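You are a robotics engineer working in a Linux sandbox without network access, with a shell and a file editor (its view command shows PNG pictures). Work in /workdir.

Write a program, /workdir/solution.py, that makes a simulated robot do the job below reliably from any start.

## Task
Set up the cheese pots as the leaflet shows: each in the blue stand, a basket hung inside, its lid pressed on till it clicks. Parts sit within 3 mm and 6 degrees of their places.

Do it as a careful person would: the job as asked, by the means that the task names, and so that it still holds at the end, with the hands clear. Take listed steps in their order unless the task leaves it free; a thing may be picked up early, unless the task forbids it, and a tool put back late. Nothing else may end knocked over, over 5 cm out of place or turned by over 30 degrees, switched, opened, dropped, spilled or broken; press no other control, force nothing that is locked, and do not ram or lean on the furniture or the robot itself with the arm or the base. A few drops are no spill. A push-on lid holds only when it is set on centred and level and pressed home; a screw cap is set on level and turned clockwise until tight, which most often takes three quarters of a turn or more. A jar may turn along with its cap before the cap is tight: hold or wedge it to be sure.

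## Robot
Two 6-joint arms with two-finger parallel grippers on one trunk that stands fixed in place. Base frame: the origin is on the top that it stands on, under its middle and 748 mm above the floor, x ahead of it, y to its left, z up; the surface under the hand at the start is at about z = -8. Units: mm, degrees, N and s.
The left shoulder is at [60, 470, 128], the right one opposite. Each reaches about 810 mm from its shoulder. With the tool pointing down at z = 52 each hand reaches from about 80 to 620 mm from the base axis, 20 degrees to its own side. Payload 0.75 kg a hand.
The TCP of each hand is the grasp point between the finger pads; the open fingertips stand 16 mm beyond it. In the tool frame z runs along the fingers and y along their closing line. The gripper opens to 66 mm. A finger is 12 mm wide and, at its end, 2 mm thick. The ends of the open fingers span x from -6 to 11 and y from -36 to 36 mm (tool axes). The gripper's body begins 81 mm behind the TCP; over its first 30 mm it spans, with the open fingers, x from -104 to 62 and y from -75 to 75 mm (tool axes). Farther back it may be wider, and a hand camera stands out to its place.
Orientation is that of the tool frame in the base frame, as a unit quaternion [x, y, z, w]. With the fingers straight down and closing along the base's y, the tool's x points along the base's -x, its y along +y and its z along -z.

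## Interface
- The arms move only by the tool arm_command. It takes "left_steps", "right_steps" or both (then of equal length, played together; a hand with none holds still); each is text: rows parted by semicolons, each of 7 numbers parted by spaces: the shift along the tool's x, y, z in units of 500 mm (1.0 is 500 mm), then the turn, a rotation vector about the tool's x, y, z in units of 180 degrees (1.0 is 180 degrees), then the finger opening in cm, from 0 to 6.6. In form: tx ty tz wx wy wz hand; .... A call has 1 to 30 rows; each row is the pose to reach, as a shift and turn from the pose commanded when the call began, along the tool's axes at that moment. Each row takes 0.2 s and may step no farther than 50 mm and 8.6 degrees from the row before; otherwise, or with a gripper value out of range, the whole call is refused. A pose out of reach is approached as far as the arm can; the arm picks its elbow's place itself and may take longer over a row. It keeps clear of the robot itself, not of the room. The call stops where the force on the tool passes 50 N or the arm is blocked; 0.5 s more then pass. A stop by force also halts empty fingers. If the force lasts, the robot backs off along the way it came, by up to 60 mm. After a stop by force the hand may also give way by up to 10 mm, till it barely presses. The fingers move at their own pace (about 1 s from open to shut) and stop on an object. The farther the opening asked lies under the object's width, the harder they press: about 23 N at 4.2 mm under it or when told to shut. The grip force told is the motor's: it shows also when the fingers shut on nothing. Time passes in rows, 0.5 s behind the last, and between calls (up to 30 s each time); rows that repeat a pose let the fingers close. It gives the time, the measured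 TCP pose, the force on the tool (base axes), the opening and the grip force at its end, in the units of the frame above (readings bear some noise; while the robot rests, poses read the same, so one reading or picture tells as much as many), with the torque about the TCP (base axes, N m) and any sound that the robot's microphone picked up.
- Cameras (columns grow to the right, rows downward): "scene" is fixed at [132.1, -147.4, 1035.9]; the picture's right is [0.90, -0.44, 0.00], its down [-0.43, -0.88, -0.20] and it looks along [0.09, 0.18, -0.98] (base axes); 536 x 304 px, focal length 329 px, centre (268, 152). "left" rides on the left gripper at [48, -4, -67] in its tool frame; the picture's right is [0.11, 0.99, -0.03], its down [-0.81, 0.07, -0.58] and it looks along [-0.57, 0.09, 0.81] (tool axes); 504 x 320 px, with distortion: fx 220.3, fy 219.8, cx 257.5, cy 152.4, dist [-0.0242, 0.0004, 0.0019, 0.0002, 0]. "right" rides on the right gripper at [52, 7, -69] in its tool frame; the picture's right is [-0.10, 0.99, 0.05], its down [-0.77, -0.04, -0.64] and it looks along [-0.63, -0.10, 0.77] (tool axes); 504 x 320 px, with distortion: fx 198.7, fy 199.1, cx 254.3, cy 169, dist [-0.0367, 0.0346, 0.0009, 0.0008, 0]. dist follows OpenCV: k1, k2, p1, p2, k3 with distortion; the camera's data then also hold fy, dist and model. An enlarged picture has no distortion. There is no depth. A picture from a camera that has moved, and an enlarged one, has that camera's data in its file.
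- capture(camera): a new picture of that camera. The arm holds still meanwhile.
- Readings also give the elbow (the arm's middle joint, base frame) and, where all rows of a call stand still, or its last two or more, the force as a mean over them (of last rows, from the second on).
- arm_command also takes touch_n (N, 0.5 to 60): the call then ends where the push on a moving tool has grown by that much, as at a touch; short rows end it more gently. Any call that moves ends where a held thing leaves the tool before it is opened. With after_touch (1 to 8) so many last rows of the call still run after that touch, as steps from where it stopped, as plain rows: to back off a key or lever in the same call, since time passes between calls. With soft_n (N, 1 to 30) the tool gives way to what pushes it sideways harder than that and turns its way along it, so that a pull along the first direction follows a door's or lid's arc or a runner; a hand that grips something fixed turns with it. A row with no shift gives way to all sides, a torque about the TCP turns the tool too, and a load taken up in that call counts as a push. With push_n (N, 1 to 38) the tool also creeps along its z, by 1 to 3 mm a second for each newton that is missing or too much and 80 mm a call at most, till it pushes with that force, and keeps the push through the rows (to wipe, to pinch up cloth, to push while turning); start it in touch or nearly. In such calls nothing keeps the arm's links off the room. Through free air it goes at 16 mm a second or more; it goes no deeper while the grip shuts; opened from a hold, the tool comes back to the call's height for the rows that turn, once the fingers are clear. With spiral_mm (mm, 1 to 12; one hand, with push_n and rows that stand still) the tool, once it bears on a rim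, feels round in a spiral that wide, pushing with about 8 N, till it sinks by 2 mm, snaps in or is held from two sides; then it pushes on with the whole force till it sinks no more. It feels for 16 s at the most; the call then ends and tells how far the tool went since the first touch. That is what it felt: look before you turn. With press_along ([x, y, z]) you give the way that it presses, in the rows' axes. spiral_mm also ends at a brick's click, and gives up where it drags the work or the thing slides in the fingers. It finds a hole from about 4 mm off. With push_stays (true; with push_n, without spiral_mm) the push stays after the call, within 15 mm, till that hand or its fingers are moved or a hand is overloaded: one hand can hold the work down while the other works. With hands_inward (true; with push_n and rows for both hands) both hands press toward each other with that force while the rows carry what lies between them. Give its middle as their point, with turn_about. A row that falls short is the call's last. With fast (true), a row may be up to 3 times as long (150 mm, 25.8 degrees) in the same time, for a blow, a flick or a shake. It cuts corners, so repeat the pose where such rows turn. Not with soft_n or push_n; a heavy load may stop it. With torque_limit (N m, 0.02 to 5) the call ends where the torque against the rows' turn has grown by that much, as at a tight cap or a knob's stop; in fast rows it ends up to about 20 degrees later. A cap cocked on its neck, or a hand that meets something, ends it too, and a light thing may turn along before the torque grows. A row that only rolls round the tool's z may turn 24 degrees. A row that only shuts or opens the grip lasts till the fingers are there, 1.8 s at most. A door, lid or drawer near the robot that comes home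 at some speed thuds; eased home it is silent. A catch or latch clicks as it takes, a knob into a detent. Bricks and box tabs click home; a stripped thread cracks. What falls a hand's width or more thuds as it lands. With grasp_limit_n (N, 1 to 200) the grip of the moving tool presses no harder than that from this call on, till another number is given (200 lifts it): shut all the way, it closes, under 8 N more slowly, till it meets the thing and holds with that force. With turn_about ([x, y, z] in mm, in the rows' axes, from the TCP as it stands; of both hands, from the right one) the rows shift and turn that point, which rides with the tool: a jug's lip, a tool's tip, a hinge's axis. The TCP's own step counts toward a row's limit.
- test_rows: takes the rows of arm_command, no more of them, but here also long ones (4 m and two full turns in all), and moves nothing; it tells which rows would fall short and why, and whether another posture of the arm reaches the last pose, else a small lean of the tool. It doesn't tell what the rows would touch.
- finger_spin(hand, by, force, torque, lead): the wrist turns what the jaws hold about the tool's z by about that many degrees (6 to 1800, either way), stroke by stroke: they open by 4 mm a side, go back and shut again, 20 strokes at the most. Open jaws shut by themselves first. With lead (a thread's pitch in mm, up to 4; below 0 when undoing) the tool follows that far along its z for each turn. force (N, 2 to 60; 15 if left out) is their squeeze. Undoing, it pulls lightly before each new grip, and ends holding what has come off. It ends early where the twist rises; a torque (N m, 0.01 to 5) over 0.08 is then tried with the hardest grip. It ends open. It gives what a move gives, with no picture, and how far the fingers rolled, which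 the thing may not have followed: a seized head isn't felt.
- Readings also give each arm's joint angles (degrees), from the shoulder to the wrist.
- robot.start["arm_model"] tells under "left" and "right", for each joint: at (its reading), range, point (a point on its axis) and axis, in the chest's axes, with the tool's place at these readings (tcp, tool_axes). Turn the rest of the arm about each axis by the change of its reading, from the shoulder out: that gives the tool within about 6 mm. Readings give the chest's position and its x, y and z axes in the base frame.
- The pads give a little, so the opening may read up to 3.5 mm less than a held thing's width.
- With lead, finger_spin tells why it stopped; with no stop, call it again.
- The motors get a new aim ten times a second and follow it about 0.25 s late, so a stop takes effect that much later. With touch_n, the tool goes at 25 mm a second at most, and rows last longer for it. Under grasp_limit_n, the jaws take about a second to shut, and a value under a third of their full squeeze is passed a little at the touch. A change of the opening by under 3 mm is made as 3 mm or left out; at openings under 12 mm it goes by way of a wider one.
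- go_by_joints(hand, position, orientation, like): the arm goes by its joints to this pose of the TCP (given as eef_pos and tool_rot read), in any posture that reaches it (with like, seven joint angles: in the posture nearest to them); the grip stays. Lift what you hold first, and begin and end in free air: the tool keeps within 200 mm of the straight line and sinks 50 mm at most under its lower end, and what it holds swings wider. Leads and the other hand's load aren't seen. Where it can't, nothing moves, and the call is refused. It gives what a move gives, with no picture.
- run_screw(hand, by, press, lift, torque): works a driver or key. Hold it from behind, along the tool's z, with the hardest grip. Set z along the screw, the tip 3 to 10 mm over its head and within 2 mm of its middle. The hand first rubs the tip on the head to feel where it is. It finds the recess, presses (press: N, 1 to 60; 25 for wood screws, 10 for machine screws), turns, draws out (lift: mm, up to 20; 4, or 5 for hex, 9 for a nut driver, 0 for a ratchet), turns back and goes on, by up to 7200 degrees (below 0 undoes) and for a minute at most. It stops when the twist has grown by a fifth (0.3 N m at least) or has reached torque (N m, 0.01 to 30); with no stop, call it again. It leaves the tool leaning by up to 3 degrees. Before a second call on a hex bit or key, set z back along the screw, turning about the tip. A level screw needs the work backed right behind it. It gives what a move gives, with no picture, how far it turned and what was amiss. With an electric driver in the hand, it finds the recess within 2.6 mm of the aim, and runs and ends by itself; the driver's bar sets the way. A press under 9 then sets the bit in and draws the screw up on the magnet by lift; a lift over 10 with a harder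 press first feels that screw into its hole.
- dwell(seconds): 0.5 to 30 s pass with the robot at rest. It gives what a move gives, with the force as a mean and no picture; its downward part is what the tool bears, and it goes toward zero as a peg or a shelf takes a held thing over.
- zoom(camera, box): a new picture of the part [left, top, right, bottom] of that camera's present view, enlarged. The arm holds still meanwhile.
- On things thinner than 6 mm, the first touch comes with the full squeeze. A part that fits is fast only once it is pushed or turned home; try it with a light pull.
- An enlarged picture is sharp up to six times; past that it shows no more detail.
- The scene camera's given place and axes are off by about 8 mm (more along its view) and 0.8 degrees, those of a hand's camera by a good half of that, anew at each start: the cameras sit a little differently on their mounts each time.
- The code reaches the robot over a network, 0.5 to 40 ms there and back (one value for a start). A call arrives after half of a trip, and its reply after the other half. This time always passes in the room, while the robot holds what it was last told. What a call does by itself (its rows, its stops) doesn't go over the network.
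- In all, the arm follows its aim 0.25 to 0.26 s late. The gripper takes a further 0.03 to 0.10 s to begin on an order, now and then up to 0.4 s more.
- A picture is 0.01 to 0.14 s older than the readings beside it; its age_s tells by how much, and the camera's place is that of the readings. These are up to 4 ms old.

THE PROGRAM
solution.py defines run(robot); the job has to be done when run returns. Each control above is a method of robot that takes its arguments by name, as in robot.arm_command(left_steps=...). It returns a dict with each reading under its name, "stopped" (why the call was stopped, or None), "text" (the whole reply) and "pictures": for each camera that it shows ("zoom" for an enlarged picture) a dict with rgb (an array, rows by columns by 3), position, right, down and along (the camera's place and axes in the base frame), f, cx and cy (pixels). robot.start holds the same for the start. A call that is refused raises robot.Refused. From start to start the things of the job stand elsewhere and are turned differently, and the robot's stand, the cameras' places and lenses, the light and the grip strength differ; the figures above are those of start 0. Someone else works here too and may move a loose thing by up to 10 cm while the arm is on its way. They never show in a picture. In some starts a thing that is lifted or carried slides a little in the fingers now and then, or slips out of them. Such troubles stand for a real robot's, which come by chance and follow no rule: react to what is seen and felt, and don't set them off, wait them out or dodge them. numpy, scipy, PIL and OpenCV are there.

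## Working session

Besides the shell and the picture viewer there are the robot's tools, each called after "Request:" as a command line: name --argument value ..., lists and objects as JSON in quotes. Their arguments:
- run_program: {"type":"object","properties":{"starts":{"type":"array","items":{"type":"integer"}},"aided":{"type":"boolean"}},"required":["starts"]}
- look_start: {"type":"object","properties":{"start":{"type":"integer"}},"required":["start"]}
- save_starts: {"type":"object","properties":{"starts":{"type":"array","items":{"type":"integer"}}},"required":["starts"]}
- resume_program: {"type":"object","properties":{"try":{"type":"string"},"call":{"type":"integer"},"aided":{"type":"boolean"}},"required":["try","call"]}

Start 0 reads:
clock: 0.0
left_eef_pos: [323.3, 142.2, 266.4]
left_tool_rot: [0.003, 1.0, 0.009, -0.008]
left_ft_force: [-0.6, 0.6, 0.3]
left_moment: [-0.02, 0.01, 0.03]
left_grip_width: 65.9
left_grip_force: 0.0
left_joint angles: [51.2, 14.3, 0.0, 63.8, 0.1, 103.3, 50.9]
left_elbow: [143.0, 366.9, 403.9]
right_eef_pos: [318.1, -152.7, 230.2]
right_tool_rot: [-0.003, 1.0, -0.008, -0.007]
right_ft_force: [-0.9, -0.6, 0.1]
right_moment: [0.0, -0.02, -0.01]
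right_grip_width: 65.9
right_grip_force: 0.1
right_joint angles: [50.9, 10.6, 0.0, 76.0, 0.0, 94.6, 50.5]
right_elbow: [132.2, -382.0, 411.9]
chest position: [0.0, 0.1, 127.9]
chest axes: [[1.0, -0.0002, 0.0], [0.0002, 1.0, 0.0], [0.0, 0.0, 1.0]]
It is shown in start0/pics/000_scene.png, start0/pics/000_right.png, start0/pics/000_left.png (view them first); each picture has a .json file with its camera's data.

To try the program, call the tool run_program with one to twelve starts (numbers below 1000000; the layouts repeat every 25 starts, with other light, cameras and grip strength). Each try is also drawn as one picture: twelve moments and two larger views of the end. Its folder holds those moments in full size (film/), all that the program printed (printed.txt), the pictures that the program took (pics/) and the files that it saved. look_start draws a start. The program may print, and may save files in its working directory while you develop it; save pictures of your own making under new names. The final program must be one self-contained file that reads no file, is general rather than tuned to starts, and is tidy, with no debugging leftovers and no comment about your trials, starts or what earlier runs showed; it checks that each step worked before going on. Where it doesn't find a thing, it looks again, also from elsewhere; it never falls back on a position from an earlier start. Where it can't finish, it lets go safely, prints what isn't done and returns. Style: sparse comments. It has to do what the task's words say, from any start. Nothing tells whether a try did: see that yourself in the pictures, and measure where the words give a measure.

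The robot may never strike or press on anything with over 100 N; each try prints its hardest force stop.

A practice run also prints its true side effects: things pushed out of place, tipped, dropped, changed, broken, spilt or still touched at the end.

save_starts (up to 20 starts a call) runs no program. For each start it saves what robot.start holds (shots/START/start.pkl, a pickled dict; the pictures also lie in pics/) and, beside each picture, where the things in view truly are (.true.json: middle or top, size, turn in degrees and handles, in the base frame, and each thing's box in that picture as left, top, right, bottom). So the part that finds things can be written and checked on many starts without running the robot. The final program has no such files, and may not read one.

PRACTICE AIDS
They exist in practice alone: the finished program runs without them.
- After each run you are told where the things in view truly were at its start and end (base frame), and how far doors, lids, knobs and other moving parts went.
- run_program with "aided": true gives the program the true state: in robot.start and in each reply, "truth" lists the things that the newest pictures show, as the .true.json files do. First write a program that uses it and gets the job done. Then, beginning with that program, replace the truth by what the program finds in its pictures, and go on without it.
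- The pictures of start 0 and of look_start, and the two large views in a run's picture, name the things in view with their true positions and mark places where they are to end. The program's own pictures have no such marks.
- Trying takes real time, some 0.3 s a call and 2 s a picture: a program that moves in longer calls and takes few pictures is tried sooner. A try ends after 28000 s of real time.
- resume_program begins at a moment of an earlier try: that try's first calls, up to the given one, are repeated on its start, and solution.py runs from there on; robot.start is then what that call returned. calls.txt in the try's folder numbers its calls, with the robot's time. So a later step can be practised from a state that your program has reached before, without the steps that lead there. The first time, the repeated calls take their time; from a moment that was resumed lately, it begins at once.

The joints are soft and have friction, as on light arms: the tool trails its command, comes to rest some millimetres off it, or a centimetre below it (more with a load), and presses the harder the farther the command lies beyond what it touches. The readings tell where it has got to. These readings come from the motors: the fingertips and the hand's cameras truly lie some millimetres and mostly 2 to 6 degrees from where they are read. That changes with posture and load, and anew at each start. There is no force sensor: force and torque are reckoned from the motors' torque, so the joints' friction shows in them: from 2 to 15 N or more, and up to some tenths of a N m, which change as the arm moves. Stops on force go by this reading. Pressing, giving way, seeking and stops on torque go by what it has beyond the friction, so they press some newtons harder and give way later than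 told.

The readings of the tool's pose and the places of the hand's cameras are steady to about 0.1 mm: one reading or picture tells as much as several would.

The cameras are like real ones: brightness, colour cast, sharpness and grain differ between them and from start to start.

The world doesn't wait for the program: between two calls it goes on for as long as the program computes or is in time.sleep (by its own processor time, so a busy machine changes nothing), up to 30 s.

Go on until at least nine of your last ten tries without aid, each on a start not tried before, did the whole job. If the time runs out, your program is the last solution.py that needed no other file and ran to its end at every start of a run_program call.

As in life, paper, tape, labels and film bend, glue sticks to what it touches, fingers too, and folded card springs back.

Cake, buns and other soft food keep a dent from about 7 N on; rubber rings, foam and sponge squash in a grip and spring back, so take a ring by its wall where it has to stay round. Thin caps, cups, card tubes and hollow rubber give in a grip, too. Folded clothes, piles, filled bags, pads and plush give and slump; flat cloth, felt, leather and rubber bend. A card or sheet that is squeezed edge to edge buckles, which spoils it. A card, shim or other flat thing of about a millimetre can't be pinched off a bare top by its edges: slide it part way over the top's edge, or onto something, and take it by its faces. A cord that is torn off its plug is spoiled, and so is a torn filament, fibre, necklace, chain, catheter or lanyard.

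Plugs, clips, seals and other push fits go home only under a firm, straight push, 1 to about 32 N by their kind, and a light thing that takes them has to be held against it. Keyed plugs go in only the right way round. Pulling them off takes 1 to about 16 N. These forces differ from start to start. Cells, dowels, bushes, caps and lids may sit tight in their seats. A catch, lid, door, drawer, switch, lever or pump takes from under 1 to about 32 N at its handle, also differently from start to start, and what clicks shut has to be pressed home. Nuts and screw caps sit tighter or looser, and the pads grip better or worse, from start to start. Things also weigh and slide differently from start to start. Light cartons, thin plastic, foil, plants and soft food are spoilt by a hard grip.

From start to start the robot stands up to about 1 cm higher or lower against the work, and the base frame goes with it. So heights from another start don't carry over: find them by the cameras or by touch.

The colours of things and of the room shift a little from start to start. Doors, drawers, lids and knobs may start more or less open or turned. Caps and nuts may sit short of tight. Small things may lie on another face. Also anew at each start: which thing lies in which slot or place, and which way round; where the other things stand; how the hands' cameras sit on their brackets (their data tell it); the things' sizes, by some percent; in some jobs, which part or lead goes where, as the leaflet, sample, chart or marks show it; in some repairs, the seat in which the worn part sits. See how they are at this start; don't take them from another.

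```bash
cd /workdir; ls -laR . | head -50; cat start0/pics/*.json; nproc; free -g
```

```text
.:
total 16
drwxr-xr-x  4 agent agent 4096 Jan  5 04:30 .
drwxr-xr-x 22 root  root  4096 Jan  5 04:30 ..
drwxr-xr-x  2 agent agent 4096 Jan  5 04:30 pics
drwxr-xr-x  3 agent agent 4096 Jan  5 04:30 start0

./pics:
total 8
drwxr-xr-x 2 agent agent 4096 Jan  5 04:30 .
drwxr-xr-x 4 agent agent 4096 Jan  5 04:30 ..

./start0:
total 12
drwxr-xr-x 3 agent agent 4096 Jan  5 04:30 .
drwxr-xr-x 4 agent agent 4096 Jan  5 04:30 ..
drwxr-xr-x 2 agent agent 4096 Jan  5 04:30 pics

./start0/pics:
total 776
drwxr-xr-x 2 agent agent   4096 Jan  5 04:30 .
drwxr-xr-x 3 agent agent   4096 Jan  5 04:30 ..
-rw-r--r-- 1 agent agent    273 Jan  1  1970 000_left.json
-rw-r--r-- 1 agent agent 211443 Jan  1  1970 000_left.png
-rw-r--r-- 1 agent agent    274 Jan  1  1970 000_right.json
-rw-r--r-- 1 agent agent 260087 Jan  1  1970 000_right.png
-rw-r--r-- 1 agent agent    197 Jan  1  1970 000_scene.json
-rw-r--r-- 1 agent agent 295181 Jan  1  1970 000_scene.png
{"position": [276.1, 137.5, 334.4], "right": [-0.1036, 0.9932, 0.0536], "down": [0.8208, 0.0549, 0.5686], "along": [0.5618, 0.1029, -0.8208], "f": 220.3, "cx": 257.5, "cy": 152.4, "fy": 219.8, "dist": [-0.0242, 0.0004, 0.0019, 0.0002, 0], "model": "radial", "age_s": 0.078}{"position": [268.6, -143.5, 301.5], "right": [0.0913, 0.9934, -0.0696], "down": [0.775, -0.0271, 0.6313], "along": [0.6252, -0.1116, -0.7724], "f": 198.7, "cx": 254.3, "cy": 169.0, "fy": 199.1, "dist": [-0.0367, 0.0346, 0.0009, 0.0008, 0], "model": "radial", "age_s": 0.09}{"position": [132.1, -147.4, 1035.9], "right": [0.8972, -0.4416, 0.0], "down": [-0.4323, -0.8785, -0.2033], "along": [0.0898, 0.1824, -0.9791], "f": 329.3, "cx": 268.0, "cy": 152.0, "age_s": 0.074}2
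               total        used        free      shared  buff/cache   available
Mem:               3           0           3           0           0           3
Swap:              0           0           0
```

View /workdir/start0/pics/000_scene.png

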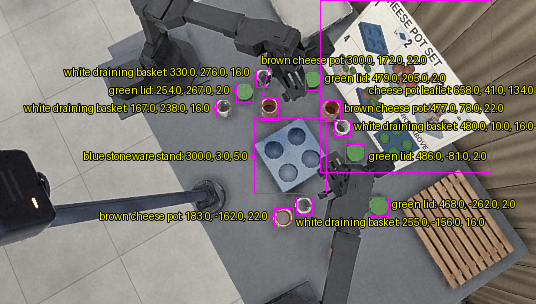

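View /workdir/start0/pics/000_right.png

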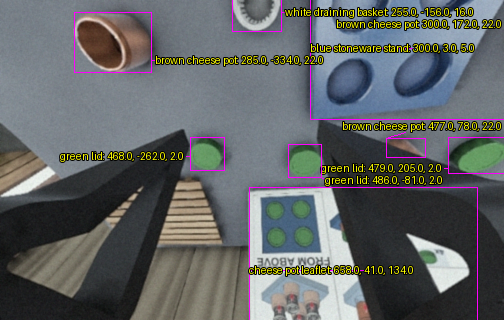

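View /workdir/start0/pics/000_left.png

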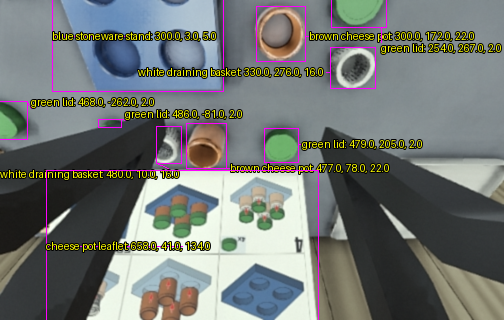

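Request:
save_starts --starts '[0,1,2,3,4,5,6,7,8,9,10,11]'

```text
shots/0: start.pkl, pics/000_scene.true.json, pics/000_right.true.json, pics/000_left.true.json
shots/1: start.pkl, pics/000_scene.true.json, pics/000_right.true.json, pics/000_left.true.json
shots/2: start.pkl, pics/000_scene.true.json, pics/000_right.true.json, pics/000_left.true.json
shots/3: start.pkl, pics/000_scene.true.json, pics/000_right.true.json, pics/000_left.true.json
shots/4: start.pkl, pics/000_scene.true.json, pics/000_right.true.json, pics/000_left.true.json
shots/5: start.pkl, pics/000_scene.true.json, pics/000_right.true.json, pics/000_left.true.json
shots/6: start.pkl, pics/000_scene.true.json, pics/000_right.true.json, pics/000_left.true.json
shots/7: start.pkl, pics/000_scene.true.json, pics/000_right.true.json, pics/000_left.true.json
shots/8: start.pkl, pics/000_scene.true.json, pics/000_right.true.json, pics/000_left.true.json
shots/9: start.pkl, 
shots/10: start.pkl, pics/000_scene.true.json, pics/000_right.true.json, pics/000_left.true.json
shots/11: start.pkl, pics/000_scene.true.json, pics/000_right.true.json, pics/000_left.true.json
```

Request:
look_start --start 1

```text
clock: 0.0
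left_eef_pos: [335.4, 108.3, 206.7]
left_tool_rot: [0.003, 1.0, 0.01, -0.007]
left_ft_force: [0.4, 0.3, -0.8]
left_moment: [-0.03, 0.0, -0.03]
left_grip_width: 65.9
left_grip_force: 0.1
left_joint angles: [52.7, 20.4, 0.0, 66.2, 0.0, 94.8, 52.3]
left_elbow: [157.0, 343.1, 389.1]
right_eef_pos: [288.8, -204.6, 303.0]
right_tool_rot: [-0.002, 1.0, -0.008, -0.006]
right_ft_force: [0.2, -0.4, 0.2]
right_moment: [0.0, -0.05, 0.02]
right_grip_width: 65.9
right_grip_force: 0.0
right_joint angles: [49.3, 0.9, 0.0, 74.5, 0.0, 105.8, 49.0]
right_elbow: [101.9, -420.9, 427.1]
chest position: [0.0, 0.1, 128.1]
chest axes: [[1.0, 0.0004, 0.0], [-0.0004, 1.0, 0.0], [0.0, 0.0, 1.0]]
pictures: runs/002_start1/pics/000_scene.png, runs/002_start1/pics/000_right.png, runs/002_start1/pics/000_left.png
```

```bash
cd /workdir; ls -R shots/0 shots/9; cat shots/0/pics/000_scene.true.json; python3 -c "
import pickle
d=pickle.load(open('shots/0/start.pkl','rb'))
for k,v in d.items():
    if k=='pictures':
        for c,p in v.items(): print(c,{a:(b if a!='rgb' else b.shape) for a,b in p.items()})
    else: print(k,repr(v))
"; python3 -c "import cv2,scipy,numpy;print(cv2.__version__,scipy.__version__,numpy.__version__)"; pip list 2>/dev/null
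```

```text
shots/0:
pics
start.pkl

shots/0/pics:
000_left.json
000_left.png
000_left.true.json
000_right.json
000_right.png
000_right.true.json
000_scene.json
000_scene.png
000_scene.true.json

shots/9:
pics
start.pkl

shots/9/pics:
000_left.json
000_left.png
000_right.json
000_right.png
000_scene.json
000_scene.png
{"time_s": 0.0, "things": [{"name": "blue stoneware stand", "centre": [300.0, 3.0, 5.0], "size": [180.0, 180.0, 27.0], "yaw": -85.0, "tilt": 0, "foot_top_z": [-8.0, 19.0], "box": [254, 118, 326, 193]}, {"name": "brown cheese pot", "centre": [477.0, 78.0, 22.0], "size": [57.0, 57.0, 61.0], "yaw": -50.0, "tilt": 0, "foot_top_z": [-8.0, 52.0], "box": [320, 100, 340, 121]}, {"name": "white draining basket", "centre": [480.0, 10.0, 16.0], "size": [49.0, 49.0, 49.0], "yaw": -44.0, "tilt": 0, "foot_top_z": [-8.0, 41.0], "box": [334, 119, 350, 136]}, {"name": "brown cheese pot", "centre": [183.0, -162.0, 22.0], "size": [57.0, 57.0, 61.0], "yaw": -21.0, "tilt": 0, "foot_top_z": [-8.0, 52.0], "box": [274, 208, 293, 227]}, {"name": "white draining basket", "centre": [330.0, 276.0, 16.0], "size": [49.0, 49.0, 49.0], "yaw": 0.0, "tilt": 0, "foot_top_z": [-8.0, 41.0], "box": [256, 69, 271, 87]}, {"name": "brown cheese pot", "centre": [300.0, 172.0, 22.0], "size": [57.0, 57.0, 61.0], "yaw": 24.0, "tilt": 0, "foot_top_z": [-8.0, 52.0], "box": [261, 98, 278, 120]}, {"name": "white draining basket", "centre": [167.0, 238.0, 16.0], "size": [49.0, 49.0, 49.0], "yaw": -125.0, "tilt": 0, "foot_top_z": [-8.0, 41.0], "box": [216, 99, 231, 117]}, {"name": "brown cheese pot", "centre": [285.0, -334.0, 22.0], "size": [57.0, 57.0, 61.0], "yaw": -157.0, "tilt": 0, "foot_top_z": [-8.0, 52.0]}, {"name": "white draining basket", "centre": [255.0, -156.0, 16.0], "size": [49.0, 49.0, 49.0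], "yaw": 170.0, "tilt": 0, "foot_top_z": [-8.0, 41.0], "box": [296, 197, 312, 214]}, {"name": "green lid", "centre": [479.0, 205.0, 2.0], "size": [58.0, 58.0, 21.0], "yaw": 131.0, "tilt": 0, "foot_top_z": [-8.0, 13.0], "box": [305, 71, 321, 90]}, {"name": "green lid", "centre": [254.0, 267.0, 2.0], "size": [58.0, 58.0, 21.0], "yaw": -89.0, "tilt": 0, "foot_top_z": [-8.0, 13.0], "box": [236, 83, 253, 102]}, {"name": "green lid", "centre": [486.0, -81.0, 2.0], "size": [58.0, 58.0, 21.0], "yaw": -66.0, "tilt": 0, "foot_top_z": [-8.0, 13.0], "box": [345, 144, 365, 163]}, {"name": "green lid", "centre": [468.0, -262.0, 2.0], "size": [58.0, 58.0, 21.0], "yaw": -111.0, "tilt": 0, "foot_top_z": [-8.0, 13.0], "box": [369, 197, 388, 216]}, {"name": "cheese pot leaflet", "centre": [658.0, 41.0, 134.0], "size": [450.0, 206.0, 284.0], "yaw": -86.0, "tilt": 0, "foot_top_z": [-8.0, 276.0], "box": [320, 0, 491, 172]}]}stopped None
text 'clock: 0.0\nleft_eef_pos: [323.3, 142.2, 266.4]\nleft_tool_rot: [0.003, 1.0, 0.009, -0.008]\nleft_ft_force: [-0.6, 0.6, 0.3]\nleft_moment: [-0.02, 0.01, 0.03]\nleft_grip_width: 65.9\nleft_grip_force: 0.0\nleft_joint angles: [51.2, 14.3, 0.0, 63.8, 0.1, 103.3, 50.9]\nleft_elbow: [143.0, 366.9, 403.9]\nright_eef_pos: [318.1, -152.7, 230.2]\nright_tool_rot: [-0.003, 1.0, -0.008, -0.007]\nright_ft_force: [-0.9, -0.6, 0.1]\nright_moment: [0.0, -0.02, -0.01]\nright_grip_width: 65.9\nright_grip_force: 0.1\nright_joint angles: [50.9, 10.6, 0.0, 76.0, 0.0, 94.6, 50.5]\nright_elbow: [132.2, -382.0, 411.9]\nchest position: [0.0, 0.1, 127.9]\nchest axes: [[1.0, -0.0002, 0.0], [0.0002, 1.0, 0.0], [0.0, 0.0, 1.0]]'
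clock 0.0
left_eef_pos [323.3, 142.2, 266.4]
left_tool_rot [0.003, 1.0, 0.009, -0.008]
left_ft_force [-0.6, 0.6, 0.3]
left_moment [-0.02, 0.01, 0.03]
left_grip_width 65.9
left_grip_force 0.0
left_joint angles [51.2, 14.3, 0.0, 63.8, 0.1, 103.3, 50.9]
left_elbow [143.0, 366.9, 403.9]
right_eef_pos [318.1, -152.7, 230.2]
right_tool_rot [-0.003, 1.0, -0.008, -0.007]
right_ft_force [-0.9, -0.6, 0.1]
right_moment [0.0, -0.02, -0.01]
right_grip_width 65.9
right_grip_force 0.1
right_joint angles [50.9, 10.6, 0.0, 76.0, 0.0, 94.6, 50.5]
right_elbow [132.2, -382.0, 411.9]
chest position [0.0, 0.1, 127.9]
chest axes [[1.0, -0.0002, 0.0], [0.0002, 1.0, 0.0], [0.0, 0.0, 1.0]]
scene {'position': array([ 132.1, -147.4, 1035.9]), 'right': array([ 0.8972, -0.4416,  0.    ]), 'down': array([-0.4323, -0.8785, -0.2033]), 'along': array([ 0.0898,  0.1824, -0.9791]), 'f': 329.3, 'cx': 268.0, 'cy': 152.0, 'age_s': 0.074, 'rgb': (304, 536, 3)}
right {'position': array([ 268.6, -143.5,  301.5]), 'right': array([ 0.0913,  0.9934, -0.0696]), 'down': array([ 0.775 , -0.0271,  0.6313]), 'along': array([ 0.6252, -0.1116, -0.7724]), 'f': 198.7, 'cx': 254.3, 'cy': 169.0, 'fy': 199.1, 'dist': array([-0.0367,  0.0346,  0.0009,  0.0008,  0.    ]), 'model': 'radial', 'age_s': 0.09, 'rgb': (320, 504, 3)}
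left {'position': array([276.1, 137.5, 334.4]), 'right': array([-0.1036,  0.9932,  0.0536]), 'down': array([0.8208, 0.0549, 0.5686]), 'along': array([ 0.5618,  0.1029, -0.8208]), 'f': 220.3, 'cx': 257.5, 'cy': 152.4, 'fy': 219.8, 'dist': array([-0.0242,  0.0004,  0.0019,  0.0002,  0.    ]), 'model': 'radial', 'age_s': 0.078, 'rgb': (320, 504, 3)}
arm_model {'left': {'at': [51.19, 14.25, 0.0, 63.83, 0.1, 103.27, 50.89], 'range': [[-175.0, 175.0], [-104.0, 70.0], [0.0, 0.0], [2.0, 178.0], [-175.0, 175.0], [-105.0, 126.0], [-175.0, 175.0]], 'point': [[60.0, 470.0, -48.0], [60.0, 470.0, 0.0], [60.0, 470.0, 0.0], [142.5, 367.5, 276.1], [265.1, 215.0, 317.4], [326.5, 138.8, 338.1], [324.7, 140.6, 233.4]], 'axis': [[0.0, 0.0, -1.0], [0.7792, 0.6268, 0.0], [0.0, 0.0, 0.0], [0.7792, 0.6268, 0.0], [-0.6133, 0.7624, -0.2064], [0.7794, 0.6265, -0.0018], [0.0163, -0.0174, 0.9997]], 'slides': [False, False, False, False, False, False, False], 'tcp': [323.3, 142.2, 138.4], 'tool_axes': [[-0.9999, 0.0046, 0.0155], [0.0049, 0.9998, 0.0173], [-0.0155, 0.0174, -0.9997]]}, 'right': {'at': [50.87, 10.61, 0.0, 75.96, 0.05, 94.63, 50.49], 'range': [[-175.0, 175.0], [-104.0, 70.0], [0.0, 0.0], [2.0, 178.0], [-175.0, 175.0], [-105.0, 126.0], [-175.0, 175.0]], 'point': [[60.0, -470.0, -48.0], [60.0, -470.0, 0.0], [60.0, -470.0, 0.0], [131.8, -381.7, 283.9], [257.8, -226.9, 295.9], [320.8, -149.4, 301.9], [319.3, -151.1, 197.2]], 'axis': [[0.0, 0.0, 1.0], [-0.7757, 0.6311, 0.0], [0.0, 0.0, 0.0], [-0.7757, 0.6311, 0.0], [0.6299, 0.7743, 0.0598], [-0.7758, 0.631, 0.0008], [-0.0138, -0.0157, -0.9998]], 'slides': [False, False, False, False, False, False, False], 'tcp': [318.1, -152.6, 102.2], 'tool_axes': [[-0.9999, -0.0057, 0.0131], [-0.0059, 0.9999, -0.0156], [-0.013, -0.0157, -0.9998]]}}
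4.12.0 1.16.1 2.3.5
```

View /workdir/runs/002_start1/pics/000_scene.png

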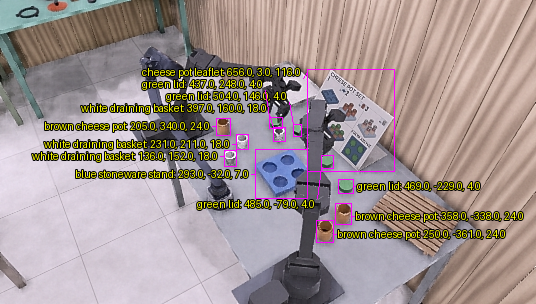

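Request:
save_starts --starts '[12,13,14,15,16,17,18,19,20,21,22,23,24]'

```text
shots/12: start.pkl, pics/000_scene.true.json, pics/000_right.true.json, pics/000_left.true.json
shots/13: start.pkl, pics/000_scene.true.json, pics/000_right.true.json, pics/000_left.true.json
shots/14: start.pkl, pics/000_scene.true.json, pics/000_right.true.json, pics/000_left.true.json
shots/15: start.pkl, pics/000_scene.true.json, pics/000_right.true.json, pics/000_left.true.json
shots/16: start.pkl, pics/000_scene.true.json, pics/000_right.true.json, pics/000_left.true.json
shots/17: start.pkl, pics/000_scene.true.json, pics/000_right.true.json, pics/000_left.true.json
shots/18: start.pkl, pics/000_scene.true.json, pics/000_right.true.json, pics/000_left.true.json
shots/19: start.pkl, pics/000_scene.true.json, pics/000_right.true.json, pics/000_left.true.json
shots/20: start.pkl, pics/000_scene.true.json, pics/000_right.true.json, pics/000_left.true.json
shots/21: start.pkl, pics/000_scene.true.json, pics/000_right.true.json, pics/000_left.true.json
shots/22: start.pkl, pics/000_scene.true.json, pics/000_right.true.json, pics/000_left.true.json
shots/23: start.pkl, pics/000_scene.true.json, pics/000_right.true.json, pics/000_left.true.json
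shots/24: start.pkl, pics/000_scene.true.json, pics/000_right.true.json, pics/000_left.true.json
```

```bash
cd /workdir; mkdir -p dev; cat > dev/mont.py <<'E'
import pickle,numpy as np,cv2,json,os
ims=[]
for s in range(25):
    d=pickle.load(open(f'shots/{s}/start.pkl','rb'))
    p=d['pictures']['scene']
    im=p['rgb'].copy()
    print(s,im.shape,p['position'],p['along'],p['f'],d['left_eef_pos'],d['right_eef_pos'],[ (d['pictures'][c]['f'],d['pictures'][c]['rgb'].shape[:2]) for c in('left','right')])
    im=cv2.resize(im,(536,304))
    cv2.putText(im,str(s),(5,25),0,0.9,(255,0,0),2)
    ims.append(im)
for k in range(3):
    a=ims[k*9:(k+1)*9]
    while len(a)<9:a.append(a[0]*0)
    cv2.imwrite(f'dev/m{k}.png',np.vstack([np.hstack(a[i*3:i*3+3]) for i in range(3)])[...,::-1])
E
python3 dev/mont.py
```

```text
0 (304, 536, 3) [ 132.1 -147.4 1035.9] [ 0.0898  0.1824 -0.9791] 329.3 [323.3, 142.2, 266.4] [318.1, -152.7, 230.2] [(220.3, (320, 504)), (198.7, (320, 504))]
1 (304, 536, 3) [-393.2 -934.2 1360.5] [ 0.3741  0.5518 -0.7454] 417.6 [335.4, 108.3, 206.7] [288.8, -204.6, 303.0] [(214.7, (320, 504)), (228.9, (320, 504))]
2 (304, 536, 3) [  35.2  742.2 1116.1] [ 0.1235 -0.6035 -0.7877] 417.6 [327.4, 130.5, 212.3] [325.3, -135.9, 265.0] [(179.5, (320, 504)), (191.4, (320, 504))]
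3 (304, 536, 3) [-148.9  868.7  962.3] [ 0.2777 -0.671  -0.6875] 417.6 [282.6, 59.4, 266.0] [262.6, -116.9, 208.1] [(183.3, (320, 504)), (182.8, (320, 504))]
4 (304, 536, 3) [-236.  -643.5 1170.3] [ 0.4143  0.406  -0.8146] 417.6 [286.7, 10.7, 209.6] [393.7, -468.1, 202.3] [(205.6, (320, 504)), (192.0, (320, 504))]
5 (304, 536, 3) [ -31.7 -781.  1208.3] [ 0.1968  0.4803 -0.8548] 417.6 [287.3, 2.4, 209.8] [363.0, -369.9, 286.0] [(200.2, (320, 504)), (235.3, (320, 504))]
6 (304, 536, 3) [-514.7 -682.2  901.9] [ 0.5732  0.5391 -0.6171] 417.6 [322.6, 142.3, 228.7] [308.8, -171.2, 245.7] [(218.5, (320, 504)), (196.3, (320, 504))]
7 (304, 536, 3) [ 287.9 -807.3  623.2] [ 0.0329  0.8018 -0.5967] 399.3 [359.7, 210.6, 207.3] [335.1, -103.7, 207.0] [(227.0, (320, 504)), (177.7, (320, 504))]
8 (304, 536, 3) [-180.5  426.5  887.8] [ 0.419  -0.4194 -0.8053] 362.5 [345.8, 67.2, 232.1] [351.6, -330.2, 252.6] [(188.7, (320, 504)), (207.1, (320, 504))]
9 (304, 536, 3) [-188.1  510.9  801.6] [ 0.5072 -0.5322 -0.6778] 417.6 [225.9, 469.7, 129.4] [222.3, -470.7, 124.2] [(189.4, (320, 504)), (226.1, (320, 504))]
10 (304, 536, 3) [-30.9 646.3 834.3] [ 0.3456 -0.6596 -0.6674] 417.6 [396.3, 470.0, 278.7] [334.7, -463.0, 284.9] [(213.8, (320, 504)), (192.6, (320, 504))]
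11 (304, 536, 3) [-396.9  805.   976.3] [ 0.4765 -0.6012 -0.6415] 417.6 [335.2, 110.6, 229.0] [334.0, -108.7, 204.7] [(206.3, (320, 504)), (227.8, (320, 504))]
12 (304, 536, 3) [ 136.4 -661.8  776. ] [ 0.0679  0.6552 -0.7524] 364.3 [339.0, 94.9, 203.7] [315.1, -158.5, 273.6] [(218.1, (320, 504)), (193.9, (320, 504))]
13 (304, 536, 3) [  -8.6 -319.7 1079.6] [ 0.1316  0.2294 -0.9644] 312.9 [328.1, 129.1, 211.0] [323.1, -141.4, 232.2] [(229.8, (320, 504)), (190.3, (320, 504))]
14 (304, 536, 3) [-316.9  561.4  751.4] [ 0.4824 -0.6276 -0.6111] 397.1 [395.4, 468.4, 258.0] [293.1, -340.0, 265.4] [(198.6, (320, 504)), (184.5, (320, 504))]
15 (304, 536, 3) [-519.4  955.  1280.5] [ 0.4756 -0.5521 -0.6849] 417.6 [286.4, 16.3, 207.3] [343.8, -296.8, 210.5] [(202.9, (320, 504)), (220.6, (320, 504))]
16 (304, 536, 3) [-515.7 -776.1  995.1] [ 0.4725  0.5559 -0.6839] 417.6 [287.0, -3.5, 207.4] [333.1, -383.4, 266.6] [(214.2, (320, 504)), (218.7, (320, 504))]
17 (304, 536, 3) [166.2 718.8 727.5] [ 0.0767 -0.6894 -0.7203] 360.4 [283.8, 47.6, 262.4] [297.5, -191.2, 302.0] [(241.0, (320, 504)), (179.6, (320, 504))]
18 (304, 536, 3) [ -86.2  364.5 1362.5] [ 0.2939 -0.1916 -0.9364] 417.6 [339.3, 96.5, 237.3] [296.7, -192.3, 288.6] [(207.1, (320, 504)), (192.5, (320, 504))]
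19 (304, 536, 3) [ 129.5 -798.   752.6] [ 0.1441  0.7182 -0.6807] 352.1 [339.1, 93.8, 208.4] [296.7, -193.5, 301.8] [(225.0, (320, 504)), (222.6, (320, 504))]
20 (304, 536, 3) [-357.1  651.2 1263.7] [ 0.4086 -0.4433 -0.7978] 417.6 [395.4, 468.5, 268.3] [346.0, -450.9, 276.6] [(175.2, (320, 504)), (195.0, (320, 504))]
21 (304, 536, 3) [ -368.9 -1030.1  1277.8] [ 0.3694  0.5759 -0.7293] 417.6 [348.0, 49.6, 206.0] [400.4, -267.6, 208.1] [(229.6, (320, 504)), (194.2, (320, 504))]
22 (304, 536, 3) [-567.3 -961.8 1396.7] [ 0.4521  0.5165 -0.7272] 417.6 [367.0, 199.4, 212.6] [329.5, -123.1, 212.1] [(233.5, (320, 504)), (230.0, (320, 504))]
23 (304, 536, 3) [-412.2 1146.1 1061.3] [ 0.3925 -0.73   -0.5595] 417.6 [286.8, 13.7, 203.7] [303.4, -288.7, 312.3] [(230.5, (320, 504)), (214.9, (320, 504))]
24 (304, 536, 3) [-417.2  974.6 1333.4] [ 0.4269 -0.5463 -0.7207] 417.6 [330.3, 122.6, 208.7] [319.3, -148.2, 210.0] [(230.1, (320, 504)), (221.5, (320, 504))]
```

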